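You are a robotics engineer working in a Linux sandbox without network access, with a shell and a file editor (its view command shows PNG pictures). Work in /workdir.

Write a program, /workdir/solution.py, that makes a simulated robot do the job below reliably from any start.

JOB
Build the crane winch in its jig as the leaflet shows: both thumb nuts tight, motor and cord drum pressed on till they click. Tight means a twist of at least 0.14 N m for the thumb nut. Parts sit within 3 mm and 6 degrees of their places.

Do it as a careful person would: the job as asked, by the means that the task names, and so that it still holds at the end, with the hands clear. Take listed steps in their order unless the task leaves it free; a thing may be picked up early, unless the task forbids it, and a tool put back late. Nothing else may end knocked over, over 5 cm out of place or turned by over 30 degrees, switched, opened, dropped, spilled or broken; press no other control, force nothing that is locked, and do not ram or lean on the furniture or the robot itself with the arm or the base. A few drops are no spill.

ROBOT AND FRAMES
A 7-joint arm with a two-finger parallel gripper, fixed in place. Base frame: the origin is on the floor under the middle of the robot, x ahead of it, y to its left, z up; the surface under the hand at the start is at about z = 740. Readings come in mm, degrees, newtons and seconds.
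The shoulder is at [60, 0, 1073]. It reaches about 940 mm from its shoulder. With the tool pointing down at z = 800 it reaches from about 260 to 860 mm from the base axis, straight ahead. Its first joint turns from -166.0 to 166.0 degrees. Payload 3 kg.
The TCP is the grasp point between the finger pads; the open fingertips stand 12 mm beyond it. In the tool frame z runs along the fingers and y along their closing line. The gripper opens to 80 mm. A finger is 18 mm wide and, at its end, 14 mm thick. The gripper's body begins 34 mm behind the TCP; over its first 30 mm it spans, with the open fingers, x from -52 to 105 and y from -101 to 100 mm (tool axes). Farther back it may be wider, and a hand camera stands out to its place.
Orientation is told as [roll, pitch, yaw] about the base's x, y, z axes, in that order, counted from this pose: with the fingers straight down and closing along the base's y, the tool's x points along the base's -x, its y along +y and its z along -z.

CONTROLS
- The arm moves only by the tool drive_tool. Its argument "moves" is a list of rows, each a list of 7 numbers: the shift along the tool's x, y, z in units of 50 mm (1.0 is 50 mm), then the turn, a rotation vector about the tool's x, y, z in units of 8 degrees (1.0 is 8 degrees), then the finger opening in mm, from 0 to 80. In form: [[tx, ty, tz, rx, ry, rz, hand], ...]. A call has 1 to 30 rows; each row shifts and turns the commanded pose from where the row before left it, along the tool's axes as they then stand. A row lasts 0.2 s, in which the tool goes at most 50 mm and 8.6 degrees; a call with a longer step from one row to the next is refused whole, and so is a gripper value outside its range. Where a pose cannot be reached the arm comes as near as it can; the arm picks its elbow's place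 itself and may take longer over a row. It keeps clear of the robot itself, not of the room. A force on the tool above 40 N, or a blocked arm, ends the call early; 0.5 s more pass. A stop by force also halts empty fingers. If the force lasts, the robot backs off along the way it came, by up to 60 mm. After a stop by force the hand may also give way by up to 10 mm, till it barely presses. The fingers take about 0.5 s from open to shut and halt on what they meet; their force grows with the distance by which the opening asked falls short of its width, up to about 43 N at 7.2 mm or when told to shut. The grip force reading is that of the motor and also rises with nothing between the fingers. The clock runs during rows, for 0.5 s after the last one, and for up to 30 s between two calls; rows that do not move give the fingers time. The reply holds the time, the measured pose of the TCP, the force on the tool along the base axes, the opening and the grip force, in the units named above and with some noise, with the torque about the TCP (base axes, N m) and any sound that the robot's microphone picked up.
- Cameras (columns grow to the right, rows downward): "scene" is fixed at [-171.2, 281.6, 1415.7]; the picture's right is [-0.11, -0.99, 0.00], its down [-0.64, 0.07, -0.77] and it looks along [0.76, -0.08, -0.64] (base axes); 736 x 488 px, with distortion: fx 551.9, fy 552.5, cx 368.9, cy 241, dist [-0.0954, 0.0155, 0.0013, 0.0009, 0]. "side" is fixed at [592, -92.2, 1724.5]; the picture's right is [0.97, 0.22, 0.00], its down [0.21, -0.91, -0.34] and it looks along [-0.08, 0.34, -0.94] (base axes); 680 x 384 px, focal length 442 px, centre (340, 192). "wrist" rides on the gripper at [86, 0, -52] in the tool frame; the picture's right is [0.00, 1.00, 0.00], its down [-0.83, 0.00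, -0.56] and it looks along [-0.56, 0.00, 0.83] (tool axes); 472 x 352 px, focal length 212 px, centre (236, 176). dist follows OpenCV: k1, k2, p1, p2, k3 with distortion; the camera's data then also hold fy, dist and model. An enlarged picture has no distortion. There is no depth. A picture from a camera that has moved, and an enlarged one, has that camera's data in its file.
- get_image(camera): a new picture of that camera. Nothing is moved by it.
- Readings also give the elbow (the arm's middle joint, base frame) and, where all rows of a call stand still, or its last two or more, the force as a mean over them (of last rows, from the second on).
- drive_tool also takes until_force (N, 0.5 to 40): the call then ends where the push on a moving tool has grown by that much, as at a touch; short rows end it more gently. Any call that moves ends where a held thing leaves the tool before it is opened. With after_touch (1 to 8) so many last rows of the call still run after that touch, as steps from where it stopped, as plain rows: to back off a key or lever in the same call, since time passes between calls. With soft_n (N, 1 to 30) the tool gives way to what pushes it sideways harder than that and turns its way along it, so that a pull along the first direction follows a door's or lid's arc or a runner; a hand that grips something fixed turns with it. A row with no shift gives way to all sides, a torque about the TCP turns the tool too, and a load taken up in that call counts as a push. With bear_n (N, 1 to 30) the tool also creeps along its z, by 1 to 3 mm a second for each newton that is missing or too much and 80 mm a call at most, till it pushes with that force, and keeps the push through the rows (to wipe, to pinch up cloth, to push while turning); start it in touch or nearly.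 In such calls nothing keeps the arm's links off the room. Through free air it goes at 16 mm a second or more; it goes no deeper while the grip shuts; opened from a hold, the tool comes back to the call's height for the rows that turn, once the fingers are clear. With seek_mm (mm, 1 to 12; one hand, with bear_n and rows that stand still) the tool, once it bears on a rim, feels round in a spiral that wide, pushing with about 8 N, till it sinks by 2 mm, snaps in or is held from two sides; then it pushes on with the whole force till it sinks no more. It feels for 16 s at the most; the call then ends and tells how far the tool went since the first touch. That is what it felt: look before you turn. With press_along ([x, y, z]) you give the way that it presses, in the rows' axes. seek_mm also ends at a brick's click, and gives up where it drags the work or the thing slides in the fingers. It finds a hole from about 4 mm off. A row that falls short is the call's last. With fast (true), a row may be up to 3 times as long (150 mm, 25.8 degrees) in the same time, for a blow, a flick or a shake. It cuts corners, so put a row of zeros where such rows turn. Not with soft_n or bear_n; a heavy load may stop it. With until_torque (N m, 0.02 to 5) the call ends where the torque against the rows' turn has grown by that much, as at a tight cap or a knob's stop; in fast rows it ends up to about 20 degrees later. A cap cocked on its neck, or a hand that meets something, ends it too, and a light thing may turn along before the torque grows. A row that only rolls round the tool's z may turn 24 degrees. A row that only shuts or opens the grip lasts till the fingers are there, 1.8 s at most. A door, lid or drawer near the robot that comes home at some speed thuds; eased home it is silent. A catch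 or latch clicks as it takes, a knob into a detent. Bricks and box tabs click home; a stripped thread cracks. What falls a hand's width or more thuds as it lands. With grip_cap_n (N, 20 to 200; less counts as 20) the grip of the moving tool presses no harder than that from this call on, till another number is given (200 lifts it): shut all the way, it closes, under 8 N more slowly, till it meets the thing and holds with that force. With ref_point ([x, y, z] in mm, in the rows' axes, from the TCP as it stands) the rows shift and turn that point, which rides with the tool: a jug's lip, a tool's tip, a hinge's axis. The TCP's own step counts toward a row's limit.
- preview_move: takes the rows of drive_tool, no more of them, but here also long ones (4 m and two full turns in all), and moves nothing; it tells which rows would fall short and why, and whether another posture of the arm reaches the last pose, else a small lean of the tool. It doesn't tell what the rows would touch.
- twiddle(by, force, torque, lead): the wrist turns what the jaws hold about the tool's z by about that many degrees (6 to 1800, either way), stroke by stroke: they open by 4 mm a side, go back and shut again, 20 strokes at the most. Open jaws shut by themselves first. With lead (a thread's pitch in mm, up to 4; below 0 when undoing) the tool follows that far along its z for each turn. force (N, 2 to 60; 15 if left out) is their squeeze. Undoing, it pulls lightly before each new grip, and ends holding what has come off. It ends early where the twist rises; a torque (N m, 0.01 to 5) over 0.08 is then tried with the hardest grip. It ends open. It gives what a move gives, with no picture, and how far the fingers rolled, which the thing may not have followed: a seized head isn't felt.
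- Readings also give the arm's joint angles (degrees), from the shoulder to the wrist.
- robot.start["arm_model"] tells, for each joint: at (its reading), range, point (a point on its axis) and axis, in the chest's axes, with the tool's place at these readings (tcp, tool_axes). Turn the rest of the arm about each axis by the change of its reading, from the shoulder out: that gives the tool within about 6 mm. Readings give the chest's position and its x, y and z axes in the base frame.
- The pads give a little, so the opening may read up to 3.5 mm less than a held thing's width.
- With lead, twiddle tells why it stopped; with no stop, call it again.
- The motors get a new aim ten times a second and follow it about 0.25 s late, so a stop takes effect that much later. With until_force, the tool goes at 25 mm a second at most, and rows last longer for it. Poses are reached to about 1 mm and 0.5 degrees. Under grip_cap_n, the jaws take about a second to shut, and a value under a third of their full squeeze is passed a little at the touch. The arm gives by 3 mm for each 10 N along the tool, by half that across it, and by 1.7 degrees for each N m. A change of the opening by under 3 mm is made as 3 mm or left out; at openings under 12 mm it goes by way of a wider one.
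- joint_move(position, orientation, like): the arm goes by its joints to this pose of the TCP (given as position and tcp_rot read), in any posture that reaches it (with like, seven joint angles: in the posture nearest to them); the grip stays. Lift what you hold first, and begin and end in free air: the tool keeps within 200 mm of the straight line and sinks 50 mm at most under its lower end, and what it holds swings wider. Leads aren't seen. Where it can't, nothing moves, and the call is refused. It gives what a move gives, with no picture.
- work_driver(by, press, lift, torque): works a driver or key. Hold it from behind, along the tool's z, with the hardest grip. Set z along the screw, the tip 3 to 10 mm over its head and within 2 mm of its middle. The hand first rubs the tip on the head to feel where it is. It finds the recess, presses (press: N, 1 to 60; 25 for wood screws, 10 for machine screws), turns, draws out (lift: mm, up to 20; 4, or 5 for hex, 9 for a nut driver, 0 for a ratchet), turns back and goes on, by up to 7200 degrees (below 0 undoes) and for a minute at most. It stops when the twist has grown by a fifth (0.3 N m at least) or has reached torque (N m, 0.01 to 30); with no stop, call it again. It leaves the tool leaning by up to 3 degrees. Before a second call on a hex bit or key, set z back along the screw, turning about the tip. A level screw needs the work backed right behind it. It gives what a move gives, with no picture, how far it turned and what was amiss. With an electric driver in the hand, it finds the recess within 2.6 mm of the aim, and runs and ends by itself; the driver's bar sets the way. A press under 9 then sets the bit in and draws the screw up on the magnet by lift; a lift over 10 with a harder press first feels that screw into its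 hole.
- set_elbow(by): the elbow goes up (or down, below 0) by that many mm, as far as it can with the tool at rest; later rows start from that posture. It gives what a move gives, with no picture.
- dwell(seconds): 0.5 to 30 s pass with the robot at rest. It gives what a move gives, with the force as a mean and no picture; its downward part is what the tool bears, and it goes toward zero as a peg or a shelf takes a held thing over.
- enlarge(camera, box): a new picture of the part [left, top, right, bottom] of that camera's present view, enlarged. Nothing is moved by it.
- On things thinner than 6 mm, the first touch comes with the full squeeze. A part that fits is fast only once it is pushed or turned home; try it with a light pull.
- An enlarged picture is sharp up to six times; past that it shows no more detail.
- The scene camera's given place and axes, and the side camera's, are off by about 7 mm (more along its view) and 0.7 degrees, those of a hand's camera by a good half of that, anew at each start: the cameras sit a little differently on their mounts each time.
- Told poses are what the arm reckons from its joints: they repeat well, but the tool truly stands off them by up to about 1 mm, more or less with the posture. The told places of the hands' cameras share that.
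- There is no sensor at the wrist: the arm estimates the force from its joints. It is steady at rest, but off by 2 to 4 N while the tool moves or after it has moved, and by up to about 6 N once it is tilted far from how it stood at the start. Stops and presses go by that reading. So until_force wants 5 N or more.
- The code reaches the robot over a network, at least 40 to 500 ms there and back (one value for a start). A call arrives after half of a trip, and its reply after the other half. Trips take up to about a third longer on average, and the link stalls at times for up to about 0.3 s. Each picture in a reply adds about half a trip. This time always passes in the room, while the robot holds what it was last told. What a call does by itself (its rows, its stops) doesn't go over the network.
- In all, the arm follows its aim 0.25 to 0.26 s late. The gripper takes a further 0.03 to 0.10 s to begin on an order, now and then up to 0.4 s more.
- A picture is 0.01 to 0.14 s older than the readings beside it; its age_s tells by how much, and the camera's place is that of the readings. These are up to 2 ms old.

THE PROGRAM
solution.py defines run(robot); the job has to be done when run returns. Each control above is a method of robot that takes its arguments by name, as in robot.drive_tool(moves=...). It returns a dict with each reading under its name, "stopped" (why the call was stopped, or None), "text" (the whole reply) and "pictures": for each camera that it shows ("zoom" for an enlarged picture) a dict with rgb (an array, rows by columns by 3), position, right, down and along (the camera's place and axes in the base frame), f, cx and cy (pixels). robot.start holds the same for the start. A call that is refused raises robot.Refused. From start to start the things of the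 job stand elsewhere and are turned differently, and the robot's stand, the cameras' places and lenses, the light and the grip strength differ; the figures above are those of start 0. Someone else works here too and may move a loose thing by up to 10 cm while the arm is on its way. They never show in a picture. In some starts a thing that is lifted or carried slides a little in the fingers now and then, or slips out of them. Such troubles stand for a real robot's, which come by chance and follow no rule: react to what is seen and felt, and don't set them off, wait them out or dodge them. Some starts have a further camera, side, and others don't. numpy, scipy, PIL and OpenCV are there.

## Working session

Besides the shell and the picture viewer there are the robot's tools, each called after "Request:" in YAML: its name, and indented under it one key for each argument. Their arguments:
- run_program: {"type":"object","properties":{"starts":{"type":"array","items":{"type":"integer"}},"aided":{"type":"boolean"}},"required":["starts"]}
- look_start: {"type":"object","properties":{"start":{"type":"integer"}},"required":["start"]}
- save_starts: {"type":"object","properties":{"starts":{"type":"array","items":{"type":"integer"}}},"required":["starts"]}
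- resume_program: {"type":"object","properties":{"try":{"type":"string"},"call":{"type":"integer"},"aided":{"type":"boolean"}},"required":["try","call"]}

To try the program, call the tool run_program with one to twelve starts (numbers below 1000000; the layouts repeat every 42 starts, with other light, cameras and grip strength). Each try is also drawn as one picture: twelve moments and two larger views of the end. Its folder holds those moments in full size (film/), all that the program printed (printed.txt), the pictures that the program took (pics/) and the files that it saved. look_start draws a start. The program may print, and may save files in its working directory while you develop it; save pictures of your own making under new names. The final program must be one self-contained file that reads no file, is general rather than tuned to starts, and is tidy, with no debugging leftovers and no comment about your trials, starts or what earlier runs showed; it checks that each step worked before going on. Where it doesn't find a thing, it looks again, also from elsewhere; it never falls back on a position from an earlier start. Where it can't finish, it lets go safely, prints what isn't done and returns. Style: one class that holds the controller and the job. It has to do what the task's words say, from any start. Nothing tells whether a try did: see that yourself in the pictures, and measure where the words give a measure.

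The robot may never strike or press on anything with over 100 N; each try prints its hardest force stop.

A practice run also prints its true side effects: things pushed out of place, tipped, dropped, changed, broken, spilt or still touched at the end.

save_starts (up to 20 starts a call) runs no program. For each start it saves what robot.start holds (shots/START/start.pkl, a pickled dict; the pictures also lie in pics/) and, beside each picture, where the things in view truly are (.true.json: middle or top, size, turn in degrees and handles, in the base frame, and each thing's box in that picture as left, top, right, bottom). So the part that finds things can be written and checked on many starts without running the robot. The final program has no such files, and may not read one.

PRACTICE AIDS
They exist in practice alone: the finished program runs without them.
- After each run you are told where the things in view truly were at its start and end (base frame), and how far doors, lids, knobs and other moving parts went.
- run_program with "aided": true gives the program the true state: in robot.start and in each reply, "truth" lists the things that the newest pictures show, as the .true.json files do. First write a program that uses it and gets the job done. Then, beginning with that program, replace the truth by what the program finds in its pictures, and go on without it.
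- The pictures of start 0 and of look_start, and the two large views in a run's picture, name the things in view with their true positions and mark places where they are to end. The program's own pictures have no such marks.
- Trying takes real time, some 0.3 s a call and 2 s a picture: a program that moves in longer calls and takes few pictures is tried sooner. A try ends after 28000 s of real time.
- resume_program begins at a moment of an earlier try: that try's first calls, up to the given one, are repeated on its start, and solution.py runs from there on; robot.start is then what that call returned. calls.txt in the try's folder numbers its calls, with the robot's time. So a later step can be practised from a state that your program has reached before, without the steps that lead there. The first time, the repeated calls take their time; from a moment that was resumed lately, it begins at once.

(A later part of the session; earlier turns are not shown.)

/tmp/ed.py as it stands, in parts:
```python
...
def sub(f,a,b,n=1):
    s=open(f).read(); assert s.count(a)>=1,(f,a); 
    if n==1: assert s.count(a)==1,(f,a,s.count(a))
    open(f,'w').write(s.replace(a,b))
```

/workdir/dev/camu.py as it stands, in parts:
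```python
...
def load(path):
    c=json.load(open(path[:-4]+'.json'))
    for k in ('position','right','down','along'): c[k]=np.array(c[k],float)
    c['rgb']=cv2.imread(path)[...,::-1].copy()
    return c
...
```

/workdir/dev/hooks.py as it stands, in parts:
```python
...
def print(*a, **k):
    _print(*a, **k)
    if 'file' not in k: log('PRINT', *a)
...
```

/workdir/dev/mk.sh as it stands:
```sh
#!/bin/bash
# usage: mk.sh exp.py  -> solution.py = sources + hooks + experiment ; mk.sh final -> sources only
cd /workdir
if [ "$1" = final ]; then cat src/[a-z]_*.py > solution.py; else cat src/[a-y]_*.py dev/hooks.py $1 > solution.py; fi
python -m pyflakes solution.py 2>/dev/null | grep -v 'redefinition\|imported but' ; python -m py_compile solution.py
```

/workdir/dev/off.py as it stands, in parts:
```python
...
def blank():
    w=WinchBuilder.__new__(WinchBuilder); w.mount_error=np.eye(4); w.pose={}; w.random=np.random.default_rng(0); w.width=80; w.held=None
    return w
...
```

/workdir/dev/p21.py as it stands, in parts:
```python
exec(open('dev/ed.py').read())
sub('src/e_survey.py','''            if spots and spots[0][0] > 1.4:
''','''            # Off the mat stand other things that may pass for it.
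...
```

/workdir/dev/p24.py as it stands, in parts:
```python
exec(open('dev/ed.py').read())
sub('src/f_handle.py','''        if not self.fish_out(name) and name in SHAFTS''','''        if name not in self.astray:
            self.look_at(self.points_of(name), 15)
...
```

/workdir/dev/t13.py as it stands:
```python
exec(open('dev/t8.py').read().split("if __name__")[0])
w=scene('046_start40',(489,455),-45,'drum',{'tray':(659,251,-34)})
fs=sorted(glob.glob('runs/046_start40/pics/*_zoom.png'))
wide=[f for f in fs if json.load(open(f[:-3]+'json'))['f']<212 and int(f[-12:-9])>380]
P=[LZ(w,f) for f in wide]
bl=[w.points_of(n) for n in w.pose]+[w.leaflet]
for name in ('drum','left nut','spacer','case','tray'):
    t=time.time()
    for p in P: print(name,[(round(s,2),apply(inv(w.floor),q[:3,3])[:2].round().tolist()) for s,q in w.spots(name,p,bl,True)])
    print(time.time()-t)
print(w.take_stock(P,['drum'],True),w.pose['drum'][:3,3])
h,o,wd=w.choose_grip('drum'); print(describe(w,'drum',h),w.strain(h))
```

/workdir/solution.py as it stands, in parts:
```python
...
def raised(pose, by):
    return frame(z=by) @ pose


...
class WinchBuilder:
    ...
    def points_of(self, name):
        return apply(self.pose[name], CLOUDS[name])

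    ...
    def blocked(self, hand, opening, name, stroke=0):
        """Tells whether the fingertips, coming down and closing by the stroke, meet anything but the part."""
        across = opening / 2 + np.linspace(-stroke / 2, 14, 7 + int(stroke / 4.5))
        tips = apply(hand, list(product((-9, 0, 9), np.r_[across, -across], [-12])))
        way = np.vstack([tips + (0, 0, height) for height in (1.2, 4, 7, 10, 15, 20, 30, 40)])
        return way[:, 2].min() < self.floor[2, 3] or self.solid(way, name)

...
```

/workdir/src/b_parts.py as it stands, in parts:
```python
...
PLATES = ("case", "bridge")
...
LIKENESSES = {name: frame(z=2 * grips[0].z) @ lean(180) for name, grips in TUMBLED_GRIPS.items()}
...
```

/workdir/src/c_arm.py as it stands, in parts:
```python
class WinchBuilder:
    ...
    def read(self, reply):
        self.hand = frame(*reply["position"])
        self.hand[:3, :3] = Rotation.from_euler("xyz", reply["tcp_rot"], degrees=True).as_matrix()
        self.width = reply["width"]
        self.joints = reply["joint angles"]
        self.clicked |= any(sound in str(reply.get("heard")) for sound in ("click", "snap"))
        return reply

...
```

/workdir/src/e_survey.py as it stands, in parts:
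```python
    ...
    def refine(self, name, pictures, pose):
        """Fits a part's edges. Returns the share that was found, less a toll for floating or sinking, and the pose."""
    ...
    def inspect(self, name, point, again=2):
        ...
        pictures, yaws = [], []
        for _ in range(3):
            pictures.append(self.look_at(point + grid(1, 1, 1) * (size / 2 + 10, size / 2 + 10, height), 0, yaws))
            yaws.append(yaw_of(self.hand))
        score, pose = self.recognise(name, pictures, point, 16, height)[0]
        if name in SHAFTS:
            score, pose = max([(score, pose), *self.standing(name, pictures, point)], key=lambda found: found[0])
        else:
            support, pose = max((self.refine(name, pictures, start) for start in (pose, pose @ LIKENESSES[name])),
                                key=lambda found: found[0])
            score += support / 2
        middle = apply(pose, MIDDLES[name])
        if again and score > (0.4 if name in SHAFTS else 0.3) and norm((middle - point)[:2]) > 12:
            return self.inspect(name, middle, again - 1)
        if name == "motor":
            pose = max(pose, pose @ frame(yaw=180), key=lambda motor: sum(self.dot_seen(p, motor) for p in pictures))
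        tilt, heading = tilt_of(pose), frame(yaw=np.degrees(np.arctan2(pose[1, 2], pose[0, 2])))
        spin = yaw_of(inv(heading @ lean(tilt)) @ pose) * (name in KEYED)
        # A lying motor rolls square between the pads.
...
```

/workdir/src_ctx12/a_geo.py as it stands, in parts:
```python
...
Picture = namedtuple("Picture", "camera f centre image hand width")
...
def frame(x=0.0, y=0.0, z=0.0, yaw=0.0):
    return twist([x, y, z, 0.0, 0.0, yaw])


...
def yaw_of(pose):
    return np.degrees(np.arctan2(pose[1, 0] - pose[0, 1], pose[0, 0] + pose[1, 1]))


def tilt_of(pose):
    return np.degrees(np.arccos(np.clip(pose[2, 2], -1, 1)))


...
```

```bash
cd /workdir; sed -n '/>> mount bridge/,/STATE bridge/p' runs/051_start1088/log.txt | cut -c1-190 | awk 'NR>8' | head -70
```

```text
#176 t295 drive n3  p [-136.35, -195.46, 14.2] [0.1, 0.0, 175.5] F [-0.1, -1.5, 0.0] T 0.08 w 33.5 g 29.4 j3/7 10.2 -42.2  
<< pick bridge  
>> insert bridge
#177 t297 drive n7  p [-136.49, -195.61, 48.5] [0.1, 0.0, 175.5] F [0.5, -1.2, -1.2] T 0.15 w 33.5 g 29.3 j3/7 13.2 -43.9  
PRINT Trying again: the bridge has to be gripped anew.
>> put_down
#178 t299 drive n4  p [-136.84, -195.4, 74.0] [0.1, 0.0, 175.5] F [0.4, 0.0, 1.0] T 0.11 w 33.5 g 29.3 j3/7 15.5 -45.5  
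#179 t304 drive n21  p [-170.41, -145.01, 40.9] [-0.1, -0.1, 45.3] F [-0.1, -0.1, 0.7] T 0.05 w 33.5 g 28.6 j3/7 -7.9 69.2  
#180 t308 drive n21 {'until_force': 6} p [-170.48, -144.94, 14.0] [0.0, -0.1, 45.3] F [0.0, 0.0, 0.5] T 0.08 w 33.5 g 29.3 j3/7 -6.9 68.7 stopped in row 16: the force on the tool changed by 
<< put_down  
#181 t310 drive n3  p [-170.55, -145.01, 14.0] [-0.1, -0.1, 45.3] F [0.0, 0.0, 0.5] T 0.09 w 42.7 g 0.1 j3/7 -6.9 68.7  
#182 t311 drive n5  p [-170.47, -145.36, 58.7] [-0.1, -0.1, 45.3] F [1.0, -0.2, -0.4] T -0.04 w 42.7 g 0.1 j3/7 -8.3 69.8  
>> comb bridge
#183 t313 drive n8  p [-187.78, -189.43, 175.4] [-0.2, 0.0, 65.2] F [0.7, -0.5, -0.5] T 0.16 w 79.7 g 0.0 j3/7 -6.3 58.7  
    TRUE moved bridge plate [-165.2, -139.0, 5.6] yaw 45.3 tilt 0
#185 t317 drive n15  p [-112.66, -154.05, 176.0] [0.1, 0.2, 165.2] F [0.2, 0.0, -0.3] T 0.1 w 79.7 g 0.0 j3/7 2.0 -48.8  
#187 t321 drive n15  p [-160.17, -85.77, 175.6] [0.0, -0.1, -95.0] F [-1.1, -1.4, 0.4] T 0.04 w 79.7 g 0.1 j3/7 9.8 -144.5  
   REC r188 bridge 3d [-165.0, -140.0, 20.0] score 0.42 at [-164.4, -138.8, 6.7] tilt 6.9 yaw 45 7.7s
   fit82 bridge q=0.70 d [-0.91, 0.5, 0.04, -1.5, -0.33, 0.39] at [-165.84, -138.68, 0.3] 45.2 tilt 5.4
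   fit83 bridge q=0.37 d [0.89, -0.22, 0.63, 0.64, 0.27, 0.6] at [-165.66, -138.84, 0.86] -134.6 tilt 6.3
<< comb bridge  
   FOUND bridge at [-165.4, -139.1, 6.8] tilt 5.4 yaw 45
>> pick bridge
=== STATE grip188 after call 188
   GRIP bridge at [-165.4, -139.1, 6.8] tilt 5.4 yaw 45 pitch -0 roll -5 wrist -59 in-hand tilt 0 hold [-7.0, 0.0, 14.0] (46.2, 34.2) 0.9s
#189 t334 drive n12  p [-169.27, -144.86, 53.9] [-5.4, -0.1, 224.8] F [-0.3, -0.4, 0.1] T 0.14 w 46.7 g 0.0 j3/7 5.0 -102.8  
#190 t334 drive n2  p [-169.35, -144.65, 34.6] [-5.4, 0.0, 224.8] F [-0.4, -2.4, -0.6] T 0.07 w 46.7 g 0.0 j3/7 4.7 -102.4  
#191 t336 drive n6 {'until_force': 10} p [-169.28, -144.58, 15.1] [-5.3, 0.0, 224.8] F [0.3, -1.1, 3.7] T 0.04 w 46.7 g 0.2 j3/7 4.4 -101.9  
#192 t338 drive n3  p [-169.91, -145.08, 15.1] [-5.5, 0.1, 224.9] F [-0.1, -0.7, 1.7] T 0.01 w 33.8 g 28.9 j3/7 4.3 -101.8  
<< pick bridge  
>> insert bridge
#193 t340 drive n7  p [-169.42, -144.44, 48.8] [-5.6, 0.1, 224.8] F [0.7, -0.1, -0.9] T 0.06 w 33.8 g 28.5 j3/7 5.5 -101.8  
#194 t344 drive n15  p [-5.12, -0.05, 124.2] [-0.3, -0.1, 179.4] F [-0.1, -1.4, -0.4] T 0.07 w 33.8 g 29.3 j3/7 -6.4 -81.6  
    TRUE in hand [-6.8, 0.2, -8.6] tilt 4 mine [-7.4, -0.0, -8.4] tilt 0.2
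    TRUE in hand [-6.8, 0.2, -8.6] tilt 4 mine [-7.4, -0.0, -8.4] tilt 0.2
   fit84 bridge q=0.65 d [0.37, -0.39, -0.13, 1.51, 0.17, -0.13] at [1.91, -0.06, 109.18] -0.5 tilt 1.3
   fit85 bridge q=0.61 d [0.01, -0.47, 1.26, 1.77, -0.91, -0.08] at [1.98, -0.05, 110.44] -0.4 tilt 1.9
   fit86 bridge q=0.65 d [0.6, -0.43, 0.06, 1.3, 0.99, -0.07] at [1.89, 0.04, 109.47] -0.4 tilt 1.4
   fit87 case q=0.00 d [0.0, 0.0, 0.0, -0.0, 0.0, -0.0] at [0.92, 0.48, 10.08] 0.0 tilt 0.3
#197 t347 drive n8  p [-4.76, -0.26, 88.4] [-1.8, -0.3, 179.4] F [0.6, -0.6, 0.7] T -0.02 w 33.8 g 29.1 j3/7 -7.0 -82.7  
    TRUE in hand [-6.5, 0.2, -8.8] tilt 3 mine [-7.0, -0.2, -8.5] tilt 0.2
    TRUE in hand [-6.5, 0.2, -8.8] tilt 3 mine [-7.0, -0.2, -8.5] tilt 0.2
   fit88 bridge q=0.62 d [0.32, -0.55, 1.02, 0.98, -0.22, -0.2] at [2.17, 0.39, 74.47] -0.5 tilt 0.9
   fit89 bridge q=0.65 d [0.01, -0.64, 1.52, 1.55, -0.88, -0.1] at [2.3, 0.32, 74.88] -0.4 tilt 1.2
   fit90 bridge q=0.67 d [0.45, -0.57, 0.02, 1.3, 0.46, -0.15] at [2.21, 0.35, 73.55] -0.5 tilt 0.4
   fit91 case q=0.00 d [0.0, 0.0, 0.0, -0.0, 0.0, -0.0] at [0.92, 0.48, 10.08] 0.0 tilt 0.3
#200 t350 drive n7  p [-6.1, -0.48, 88.1] [-1.8, -0.3, 179.4] F [-0.6, -0.9, 0.5] T 0.01 w 33.8 g 28.3 j3/7 -6.9 -82.6  
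#201 t352 drive n7  p [-6.03, -0.41, 88.0] [-1.8, -0.3, 179.4] F [0.0, -0.4, 1.5] T 0.03 w 33.8 g 29.3 j3/7 -6.8 -82.5  
#202 t354 drive n8 {'until_force': 6.0} p [-6.03, -0.55, 80.6] [-1.8, -0.3, 179.4] F [1.1, -0.6, 0.0] T 0.06 w 33.8 g 29.2 j3/7 -6.6 -82.6  
#203 t357 drive n13 {'until_force': 6} p [-6.53, -0.06, 57.1] [-1.8, -0.3, 179.4] F [0.1, -0.3, 1.7] T 0.25 w 33.8 g 29.0 j3/7 -5.9 -82.5 stopped in row 13: the force on the tool changed by 
<< insert bridge  gap 0.4
#204 t358 drive n3  p [-6.53, -0.06, 57.1] [-1.8, -0.3, 179.4] F [0.2, -0.1, 1.1] T 0.24 w 42.7 g 0.1 j3/7 -5.9 -82.5  
#205 t360 drive n5  p [-6.81, -0.06, 101.8] [-1.8, -0.3, 179.5] F [-0.5, 0.1, -0.1] T 0.08 w 42.7 g 0.1 j3/7 -6.1 -81.7  
>> seated bridge
    TRUE moved bridge plate [-0.5, 0.4, 48.6] yaw 0.3 tilt 0
   fit92 bridge q=0.86 d [0.05, -0.29, 0.5, -0.31, -0.15, 0.13] at [0.46, 0.29, 43.27] -0.4 tilt 0.5
<< seated bridge True 
<< mount bridge  
=== STATE bridge after call 206
```

```bash
cd /workdir; cat > dev/p25.py <<'E'
exec(open('dev/ed.py').read())
sub('src/e_survey.py','''            support, pose = max((self.refine(name, pictures, start) for start in (pose, pose @ LIKENESSES[name])),
                                key=lambda found: found[0])
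''','''            starts = [pose, pose @ LIKENESSES[name]]
            starts += [frame(*start[:2, 3], self.floor[2, 3], yaw_of(start)) for start in starts if name in PLATES]
            support, pose = max((self.refine(name, pictures, start) for start in starts), key=lambda found: found[0])
''')
E
python dev/p25.py; cat > dev/t17.py <<'E'
exec(open('dev/off.py').read())
fs=sorted(glob.glob('runs/0[3-5]*/r[0-9]*.pkl'))[::-1]; k=0
for f in fs:
    d=pickle.load(open(f,'rb'))
    if d['name'] not in PLATES or not d['args'][2]: continue
    k+=1
    if k>22: break
    w=blank(); w.pose=d['pose']; w.floor=d['floor']; w.mount_error=d['mount']; w.leaflet=d['leaflet']; w.built=d['built']; name=d['name']
    P=[Picture(*p)._replace(image=cv2.imdecode(p[3],1).astype('f4')) for p in d['pictures']]
    pose=d['out'][0][1]; starts=[pose,pose@LIKENESSES[name]]; starts+=[frame(*s[:2,3],w.floor[2,3],yaw_of(s)) for s in starts]
    R=[w.refine(name,P,s) for s in starts]
    print(f[5:],name,' '.join('%.2f/t%.1f/z%.0f'%(s,tilt_of(p),p[2,3]-w.floor[2,3]) for s,p in R),flush=True)
E
python dev/t17.py; cat dev/sweep?.txt
```

```text
051_start1088/r188.pkl bridge 0.68/t5.4/z0 0.36/t6.3/z1 0.79/t0.3/z0 0.45/t0.0/z0
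051_start1049/r199.pkl bridge 0.77/t0.1/z0 0.45/t0.1/z1 0.77/t0.1/z0 0.45/t0.1/z1
051_start1044/r197.pkl bridge 0.81/t1.1/z0 0.43/t1.6/z0 0.81/t0.1/z0 0.42/t0.1/z0
051_start1019/r187.pkl bridge 0.81/t0.5/z-0 0.45/t0.4/z-0 0.81/t0.3/z-0 0.45/t0.2/z-0
044_start225/r042.pkl case 0.81/t3.3/z14 0.67/t3.3/z14 0.23/t0.3/z1 0.24/t0.6/z1
044_start225/r036.pkl case 0.81/t3.2/z14 0.66/t3.2/z14 0.22/t0.8/z0 0.23/t1.0/z1
044_start212/r036.pkl case 0.81/t0.4/z-1 0.66/t0.4/z-1 0.80/t0.1/z-0 0.67/t0.1/z-1
044_start211/r206.pkl bridge 0.79/t0.3/z0 0.46/t0.4/z0 0.79/t0.1/z0 0.46/t0.1/z0
044_start211/r200.pkl bridge 0.78/t1.1/z0 0.45/t1.5/z0 0.78/t0.1/z0 0.45/t0.1/z0
044_start211/r194.pkl bridge 0.38/t0.6/z0 0.25/t0.8/z0 0.38/t0.2/z0 0.24/t0.6/z0
044_start181/r197.pkl bridge 0.72/t0.5/z-0 0.41/t0.7/z-0 0.73/t0.3/z-0 0.42/t0.2/z-0
044_start181/r189.pkl bridge 0.18/t20.0/z6 0.13/t20.1/z6 0.16/t0.1/z0 0.12/t0.4/z-0
043_start179/r042.pkl case 0.74/t4.0/z15 0.58/t4.0/z15 0.20/t0.4/z0 0.19/t0.5/z0
043_start179/r036.pkl case 0.39/t0.3/z10 0.45/t0.6/z12 0.20/t0.1/z1 0.19/t0.3/z1
042_start186/r287.pkl case 0.73/t0.4/z-1 0.57/t0.4/z-1 0.76/t0.1/z-1 0.59/t0.1/z-1
042_start186/r281.pkl case 0.81/t0.4/z-1 0.66/t0.4/z-1 0.82/t0.2/z-0 0.67/t0.3/z-1
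042_start186/r275.pkl case 0.53/t0.5/z-1 0.44/t0.8/z-1 0.54/t0.2/z-1 0.49/t0.3/z-1
042_start186/r050.pkl case 0.47/t0.4/z-0 0.40/t0.3/z-0 0.47/t0.1/z-0 0.41/t0.1/z-0
042_start174/r194.pkl bridge 0.76/t0.2/z0 0.43/t0.1/z1 0.75/t0.2/z0 0.43/t0.2/z1
039_start99/r210.pkl bridge 0.56/t16.7/z25 0.28/t16.8/z25 0.16/t0.6/z1 0.18/t0.1/z-1
039_start99/r202.pkl bridge 0.20/t13.3/z28 0.11/t13.2/z28 0.12/t0.1/z0 0.12/t0.3/z-1
039_start99/r043.pkl case 0.81/t3.8/z14 0.68/t3.8/z14 0.27/t0.2/z1 0.25/t0.2/z1
30 drum 0 fish [319. 134.] yaw 114 r 868
```

```bash
cd /workdir; sed -n '/>> mount bridge/,/STATE bridge/p' runs/051_start1046/log.txt | grep '^#\|<<' | cut -c1-170; sed -n '/>> mount bridge/,/STATE bridge/p' runs/051_start1044/log.txt | grep '^#\|<<' | cut -c1-170 | head -14; dev/mk.sh final; awk 'length>120{print FILENAME": "FNR": "length}' solution.py; cat dev/sweep?.txt
```

```text
#170 t369 drive n9  p [-138.71, -194.74, 52.2] [-0.1, 0.0, 176.1] F [-0.4, -1.0, -1.6] T 0.01 w 50.2 g 0.0 j3/7 29.4 -32.1  
#172 t372 drive n2  p [-137.93, -195.09, 33.8] [-0.1, 0.0, 175.7] F [-0.6, 0.6, 1.0] T 0.11 w 50.2 g 0.1 j3/7 26.6 -29.7  
#173 t374 drive n6 {'until_force': 10} p [-137.93, -194.39, 13.6] [-0.1, 0.0, 175.6] F [0.7, -0.8, -0.8] T -0.02 w 50.2 g 0.1 j3/7 23.7 -27.7  
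#175 t376 drive n3  p [-137.93, -194.39, 13.6] [-0.1, 0.0, 175.6] F [0.4, -0.8, -0.9] T -0.04 w 33.4 g 22.9 j3/7 23.7 -27.7  
<< pick bridge  
#176 t379 drive n7  p [-138.21, -194.67, 48.9] [-0.1, 0.0, 175.6] F [-0.9, 0.0, -1.9] T -0.16 w 33.4 g 23.0 j3/7 28.8 -31.2  
#177 t386 drive n27  p [-5.67, 1.15, 121.4] [-0.3, 0.2, 0.0] F [1.2, 0.8, -0.3] T -0.14 w 33.4 g 22.6 j3/7 -1.0 100.0  
#180 t391 drive n8  p [-6.3, 0.52, 86.1] [-0.1, 0.5, -0.1] F [-1.1, -2.0, -1.0] T 0.12 w 33.4 g 22.7 j3/7 -0.7 99.7  
#183 t395 drive n7  p [-6.3, 0.38, 86.1] [-0.1, 0.5, -0.1] F [0.3, 0.3, -0.9] T 0.1 w 33.4 g 23.0 j3/7 -0.7 99.7  
#184 t398 drive n7 {'until_force': 6.0} p [-6.52, 0.45, 79.1] [-0.1, 0.5, -0.1] F [-1.4, 1.0, -0.5] T 0.16 w 33.4 g 22.8 j3/7 -0.7 99.7  
#185 t401 drive n13 {'until_force': 6} p [-6.37, 1.15, 56.1] [0.0, 0.2, -0.1] F [0.0, -0.7, -1.9] T 0.13 w 33.4 g 23.1 j3/7 -0.9 100.0 stopped in row 13: the force on the
<< insert bridge  gap 0.6
#186 t403 drive n3  p [-6.37, 1.15, 56.0] [0.0, 0.1, -0.1] F [0.1, -0.4, -1.7] T 0.13 w 42.6 g 0.0 j3/7 -0.9 100.1  
#187 t405 drive n5  p [-6.45, 0.94, 101.2] [0.0, 0.1, -0.2] F [0.9, 1.5, -0.1] T -0.19 w 42.6 g 0.1 j3/7 -1.1 100.2  
<< seated bridge True 
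<< mount bridge  
#180 t394 drive n15  p [-114.81, 85.14, 53.1] [0.2, 0.0, 93.8] F [-1.3, -0.1, 0.2] T 0.01 w 42.1 g 0.0 j3/7 -5.5 -24.4  
#182 t397 drive n2  p [-112.84, 83.01, 37.1] [0.2, -0.1, 93.3] F [-0.7, -0.7, 0.8] T -0.02 w 42.1 g 0.1 j3/7 -6.9 -25.0  
#183 t399 drive n6 {'until_force': 10} p [-112.41, 83.01, 17.5] [0.2, -0.1, 93.3] F [-0.3, -0.4, 1.9] T 0.13 w 42.1 g 0.1 j3/7 -6.6 -25.0  
#185 t402 drive n3  p [-112.48, 82.93, 17.3] [0.2, -0.1, 93.3] F [-0.3, -0.4, 2.0] T 0.13 w 24.0 g 39.3 j3/7 -6.6 -25.0  
<< pick bridge  
#186 t404 drive n7  p [-112.7, 83.15, 52.1] [0.2, -0.1, 93.3] F [-2.6, -0.6, 0.1] T -0.11 w 24.0 g 39.2 j3/7 -6.7 -24.8  
#187 t407 drive n4  p [-112.55, 83.01, 76.9] [0.2, -0.1, 93.3] F [-1.5, 0.2, 1.5] T 0.06 w 24.0 g 38.8 j3/7 -6.8 -24.7  
#188 t412 drive n17  p [-308.16, -89.28, 44.4] [0.1, 0.1, 89.7] F [-0.5, -1.1, 3.0] T 0.09 w 24.0 g 39.0 j3/7 -5.6 -7.8  
#189 t416 drive n21 {'until_force': 6} p [-307.95, -88.5, 17.3] [0.1, -0.3, 89.7] F [-0.8, 0.6, 0.8] T -0.04 w 24.0 g 38.9 j3/7 -4.5 -8.3 stopped in row 17: the force on 
<< put_down  
#190 t418 drive n3  p [-307.88, -89.14, 17.1] [0.1, -0.4, 89.7] F [-1.2, 0.3, 0.2] T 0.01 w 33.2 g 0.0 j3/7 -4.5 -8.3  
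#191 t420 drive n5  p [-307.66, -88.65, 62.4] [0.1, -0.4, 89.7] F [-0.5, -0.9, 0.9] T 0.03 w 33.2 g 0.0 j3/7 -5.6 -7.3  
#192 t422 drive n7  p [-272.8, -142.94, 175.7] [0.0, 0.3, 84.7] F [-2.1, -0.3, 0.8] T 0.06 w 79.9 g 0.1 j3/7 -9.0 -3.2  
#194 t427 drive n15  p [-212.54, -84.41, 175.1] [0.1, 0.1, 184.6] F [-1.1, 0.1, 1.4] T 0.01 w 79.9 g 0.0 j3/7 -4.1 -108.5  
30 drum 0 fish [319. 134.] yaw 114 r 868
32 motor 1 table [336. 119.] yaw 8 r 794
```

View /workdir/runs/046_start38/film.png

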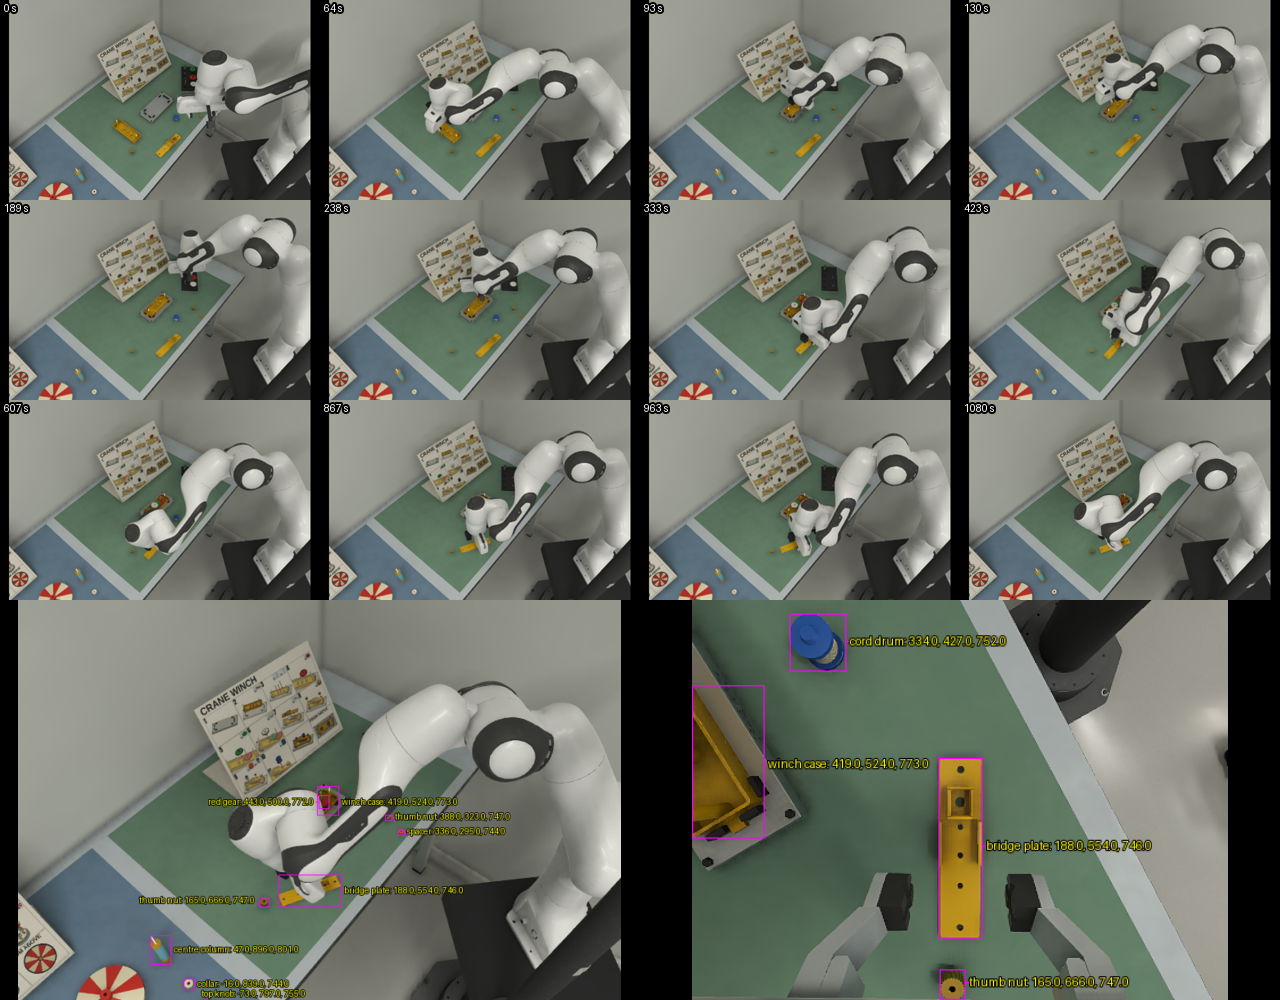

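```bash
cd /workdir; diff dev/final_v1.py solution.py; sleep 100; cat dev/sweep?.txt
```

```text
244a245
> LEAFLET_WIDTH = 420
392c393
<         if stretch > 710 or norm(flange[:2]) < 215:
---
>         if stretch > 714 or norm(flange[:2]) < 215:
394c395,396
<         if tilt_of(hand) > 22:
---
>         steep = tilt_of(hand) > 22
>         if steep:
396c398
<         if turn > 142:
---
>         if turn > (142 if steep else 150):
556c558
<         """For each pixel the number of the nearest colour; 255 on the fingers and on blanked things."""
---
>         """For each pixel the number of the nearest colour; 255 on the fingers and on the blanked clouds of points."""
566c568
<         blanks = [self.points_of(name) for name in blanked]
---
>         blanks = list(blanked)
589,590c591,592
<     def spots(self, name, picture, blanked=()):
<         """Places where a patch of the thing's colour and size lies on the mat, as (score, pose)."""
---
>     def spots(self, name, picture, blanked=(), off_mat=False):
>         """Places where a patch of the thing's colour and size lies on the mat, or also off it, as (score, pose)."""
592c594,597
<         chart = self.chart(picture, self.labels(picture, blanked), raised(self.floor, height))
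---
>         labels = self.labels(picture, blanked)
>         if off_mat:
>             labels[labels == list(COLOURS).index("grey")] = 0
>         chart = self.chart(picture, labels, raised(self.floor, height), cells=650 if off_mat else 500)
753c758,761
<         x = np.arange(-400, 400, 10)
---
>         foot, lefts = x[np.abs(y - slope * x - start) < 3], np.arange(-480, 60, 5)
>         counts = np.array([((left < foot) & (foot < left + LEAFLET_WIDTH)).sum() for left in lefts])
>         lefts = lefts[counts > 0.97 * counts.max()]
>         x = np.arange(lefts[0], lefts[-1] + LEAFLET_WIDTH + 1, 10)
759c767
<     def take_stock(self, pictures):
---
>     def take_stock(self, pictures, names=tuple(LOOKS), off_mat=False):
762c770
<         for name in LOOKS:
---
>         for name in names:
765,766c773,775
<             blanked = [n for n in self.pose if n in ("jig", "tray", *self.on_tray, *self.built) and name != "tray"]
<             spots = sorted((s for p in pictures for s in self.spots(name, p, blanked)), key=lambda s: -s[0])
---
>             known = [n for n in self.pose if n in ("jig", "tray", *self.on_tray, *self.built) and name != "tray"]
>             blanked = [*map(self.points_of, known), *[self.leaflet] * (off_mat and len(self.leaflet) > 0)]
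>             spots = sorted((s for p in pictures for s in self.spots(name, p, blanked, off_mat)), key=lambda s: -s[0])
768a778,780
>             # Off the mat stand other things that may pass for it.
>             if off_mat and name in self.pose:
>                 spots = [s for s in spots if norm(s[1][:2, 3] - self.pose[name][:2, 3]) < 130]
820c832
<         """Looks for a thing by its colour, first about its noted place. Tells whether it was seen."""
---
>         """Looks for a thing by its colour: about its noted place, on the mat, beside it. Tells whether it was seen."""
825,826c837,842
<         self.opening = 80
<         return any(wanted in self.take_stock([self.overview(x, min(y, -100))]) for x, y in views)
---
>         self.opening, pictures = 80, []
>         for x, y in views:
>             pictures.append(self.overview(x, min(y, -100)))
>             if wanted in self.take_stock(pictures[-1:]):
>                 return True
>         return wanted in self.take_stock(pictures, [wanted], off_mat=True)
977,978c993,995
<             support, pose = max((self.refine(name, pictures, start) for start in (pose, pose @ LIKENESSES[name])),
<                                 key=lambda found: found[0])
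---
>             starts = [pose, pose @ LIKENESSES[name]]
>             starts += [frame(*start[:2, 3], self.floor[2, 3], yaw_of(start)) for start in starts if name in PLATES]
>             support, pose = max((self.refine(name, pictures, start) for start in starts), key=lambda found: found[0])
1110,1111c1127,1130
<                     via_table = 60 + left / 2 + 20 * (left > 3 and name in SHAFTS) if lift else np.inf
<                     seatings[key] = min(self.choose_seating(name, in_hand, width)[0], via_table)
---
>                     via_table = 60 + left / 2 + 20 * (left > 3 and name in SHAFTS)
>                     seatings[key] = self.choose_seating(name, in_hand, width)[0]
>                     if lift or name in PLATES:
>                         seatings[key] = min(seatings[key], via_table)
1119c1138,1142
<         self.fish_out(name)
---
>         if name not in self.astray:
>             self.look_at(self.points_of(name), 15)
>             self.locate(name, 5)
>         if not self.fish_out(name) and name in SHAFTS and tilt_of(self.pose[name]) > 80:
>             self.drag(name)
1122,1126c1145,1149
<     def fish_out(self, name):
<         """Takes hold of a part however it comes, so that it can be set down in the open."""
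<         middle, options = apply(self.pose[name], MIDDLES[name]), []
<         for yaw, pitch, aside in product(ANY_YAW, (*PITCH_RANGE, 0, 25), np.linspace(-21, 21, 61)):
<             for depth in (7, 3, 1.7):
---
>     def rough_grips(self, name):
>         """Any way to get a part between the pads, as (cost, hand, opening, how far the jaws sweep it along)."""
>         middle = apply(self.pose[name], MIDDLES[name])
>         for yaw, pitch, aside in product(ANY_YAW, (*PITCH_RANGE, 0, 25, -31), np.linspace(-21, 21, 61)):
>             for depth in (7, 3, 1.7) if pitch > -30 else (1.7,):
1136c1159,1162
<                     options.append((cost + self.repeats(hand), raised(hand, 2.5), opening))
---
>                     yield cost + self.repeats(hand), raised(hand, 2.5), opening, 0
>                     for sweep in (38 - opening / 2, opening / 2 - 38) if abs(aside) < 1 else ():
>                         if not self.blocked(hand @ frame(y=sweep), 80, name, 80):
>                             yield cost + 25, raised(hand, 2.5) @ frame(y=sweep), 80, sweep
1138,1152c1164,1210
<         cost, *choice = self.cheapest(options, 1.8, name)
<         if cost < 70:
<             hand, self.opening = choice
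<             self.travel(raised(hand, 40))
<             self.drive(raised(hand, 15), step=8)
<             self.settle(hand[:3, 3], np.zeros(3), 0.4)
<             if self.reach_down(name, raised(self.aim, -17.5)):
<                 self.pinch(name)
<             # A shaft that does not turn flat between the pads is wedged, and would take the case along.
<             if self.opening == 0 and self.width > 1.5 and not (name in SHAFTS and 7 < self.width < 30):
<                 self.take(name, inv(self.hand) @ self.pose[name])
<                 self.drive(raised(self.aim, 12), step=4)
<                 if "case" in self.built and "case" in self.near(middle) and not self.seated("case", 1):
<                     self.touch(raised(self.aim, -12))
<                     self.withdraw()
---
> 
>     def hover(self, hand):
>         """Brings the hand exactly over this pose, 15 mm above it."""
>         self.travel(raised(hand, 40))
>         self.drive(raised(hand, 15), step=8)
>         self.settle(hand[:3, 3], np.zeros(3), 0.4)
> 
>     def fish_out(self, name):
>         """Takes hold of a part however it comes, to set it down in the open. Tells whether there was a way to try."""
>         cost, *choice = self.cheapest(self.rough_grips(name), 1.8, name)
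>         if cost > 70:
>             return False
>         hand, self.opening, sweep = choice
>         by_case = "case" in self.built and "case" in self.near(apply(self.pose[name], MIDDLES[name]))
>         self.hover(hand)
>         if self.reach_down(name, raised(self.aim, -17.5)):
>             self.pinch(name)
>         # A shaft that does not turn flat between the pads is wedged, and would take the case along.
>         if self.opening == 0 and self.width > 1.5 and not (name in SHAFTS and 7 < self.width < 30):
>             self.take(name, frame(y=sweep) @ inv(self.hand) @ self.pose[name])
>             self.drive(raised(self.aim, 12), step=4)
>             if by_case and not self.seated("case", 1):
>                 self.touch(raised(self.aim, -12))
>                 self.withdraw()
>         return True
> 
>     def drag(self, name):
>         """Presses one fingertip on a shaft that lies in a corner, and draws it lengthwise to where there is room."""
>         pose, options = self.pose[name], []
>         middle, heading = apply(pose, MIDDLES[name]), np.degrees(np.arctan2(pose[1, 2], pose[0, 2]))
>         for course in (frame(*middle, heading), frame(*middle, heading + 180)):
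>             lengths = list(takewhile(lambda x: not self.solid(apply(course, [(SIZES[name] / 2 + x, 0, 0)]), name),
>                                      range(0, 33, 4)))
>             for yaw, along, across in product(range(0, 360, 30), (0, -8, 8), range(-6, 7, 2)):
>                 way = (course @ frame(along + x, across, 14, yaw) @ frame(y=27) for x in lengths)
>                 way = list(takewhile(lambda hand: not self.blocked(hand, 41, name), way))
>                 if len(way) > 2:
>                     cost = abs(along) / 4 + abs(across) - 4 * len(way) + self.repeats(way[0])
>                     options.append((cost, way[0], 40, way[-1] @ inv(way[0])))
>         cost, *choice = self.cheapest(options, 3, name)
>         if cost < 50:
>             hand, self.opening, stroke = choice
>             self.tried.append(hand)
>             self.hover(hand)
>             if self.touch(raised(self.aim, -19)) and self.hand[2, 3] < hand[2, 3] + 2.5:
>                 self.drive(stroke @ self.aim, step=2, bear_n=5)
>                 self.pose[name] = stroke @ pose
1272a1331,1332
>             if self.held in KEYED and tilt_of(load) < 45:
>                 cost += abs(wrap(yaw_of(load) - yaw_of(self.seat(self.held)))) / 30
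30 drum 0 fish [319. 134.] yaw 114 r 868
32 motor 1 table [336. 119.] yaw 8 r 794
36 bridge 0 table [-74.  81.] yaw 3 r 757
36 bridge 2 table [-41. 105.] yaw 11 r 791
36 bridge 3 table [-25. 103.] yaw -10 r 796
36 bridge 4 table [-129.   98.] yaw 14 r 756
```

```bash
cd /workdir; pkill -f sweep.py; cat > dev/p26.py <<'E'
exec(open('dev/ed.py').read())
sub('src/f_handle.py','''raised(hand, 2.5), opening, 0
                    for sweep in (38 - opening / 2, opening / 2 - 38) if abs(aside) < 1 else ():
                        if not self.blocked(hand @ frame(y=sweep), 80, name, 80):
                            yield cost + 25, raised(hand, 2.5) @ frame(y=sweep), 80, sweep
''','''raised(hand, 2.5), opening
''')
sub('src/f_handle.py','as (cost, hand, opening, how far the jaws sweep it along).','as (cost, the hand\'s pose, opening).')
sub('src/f_handle.py','hand, self.opening, sweep = choice','hand, self.opening = choice')
sub('src/f_handle.py','frame(y=sweep) @ inv(self.hand) @ self.pose[name]','inv(self.hand) @ self.pose[name]')
sub('src/e_survey.py','''            blanked = [*map(self.points_of, known), *[self.leaflet] * (off_mat and len(self.leaflet) > 0)]
''','''            blanked = [self.points_of(n) for n in known] + ([self.leaflet] if off_mat and self.leaflet.size else [])
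''')
E
python dev/p26.py; dev/mk.sh final; awk 'length>120{print FILENAME": "FNR": "length}' solution.py; cp solution.py dev/final_v2.py; python dev/t13.py | tail -2; python dev/t14.py 2>&1 | head -3
```

```text
['drum'] [806.49094475 131.852201   739.5       ]
at [448.  -4.  14.] yaw -150 pitch -0 roll 0 wrist -110 in-hand tilt 0 0.0870121894121447
2.7 at [313.6 122.5  22.2] yaw 75 pitch -26 roll 0 wrist 24 in-hand tilt 26 [np.float64(34.92230774267392)] 3.4427845616755235 2.6
-2.0 at [314.7 120.9  22.2] yaw 75 pitch -26 roll 0 wrist 24 in-hand tilt 26 [np.float64(34.92230774267392)] 3.9869943344856438 2.5
11.2 at [314.2 130.3  27.7] yaw 75 pitch -31 roll 0 wrist 25 in-hand tilt 31 [np.float64(34.92230774267398)] 0.9295645299319104 2.8
```

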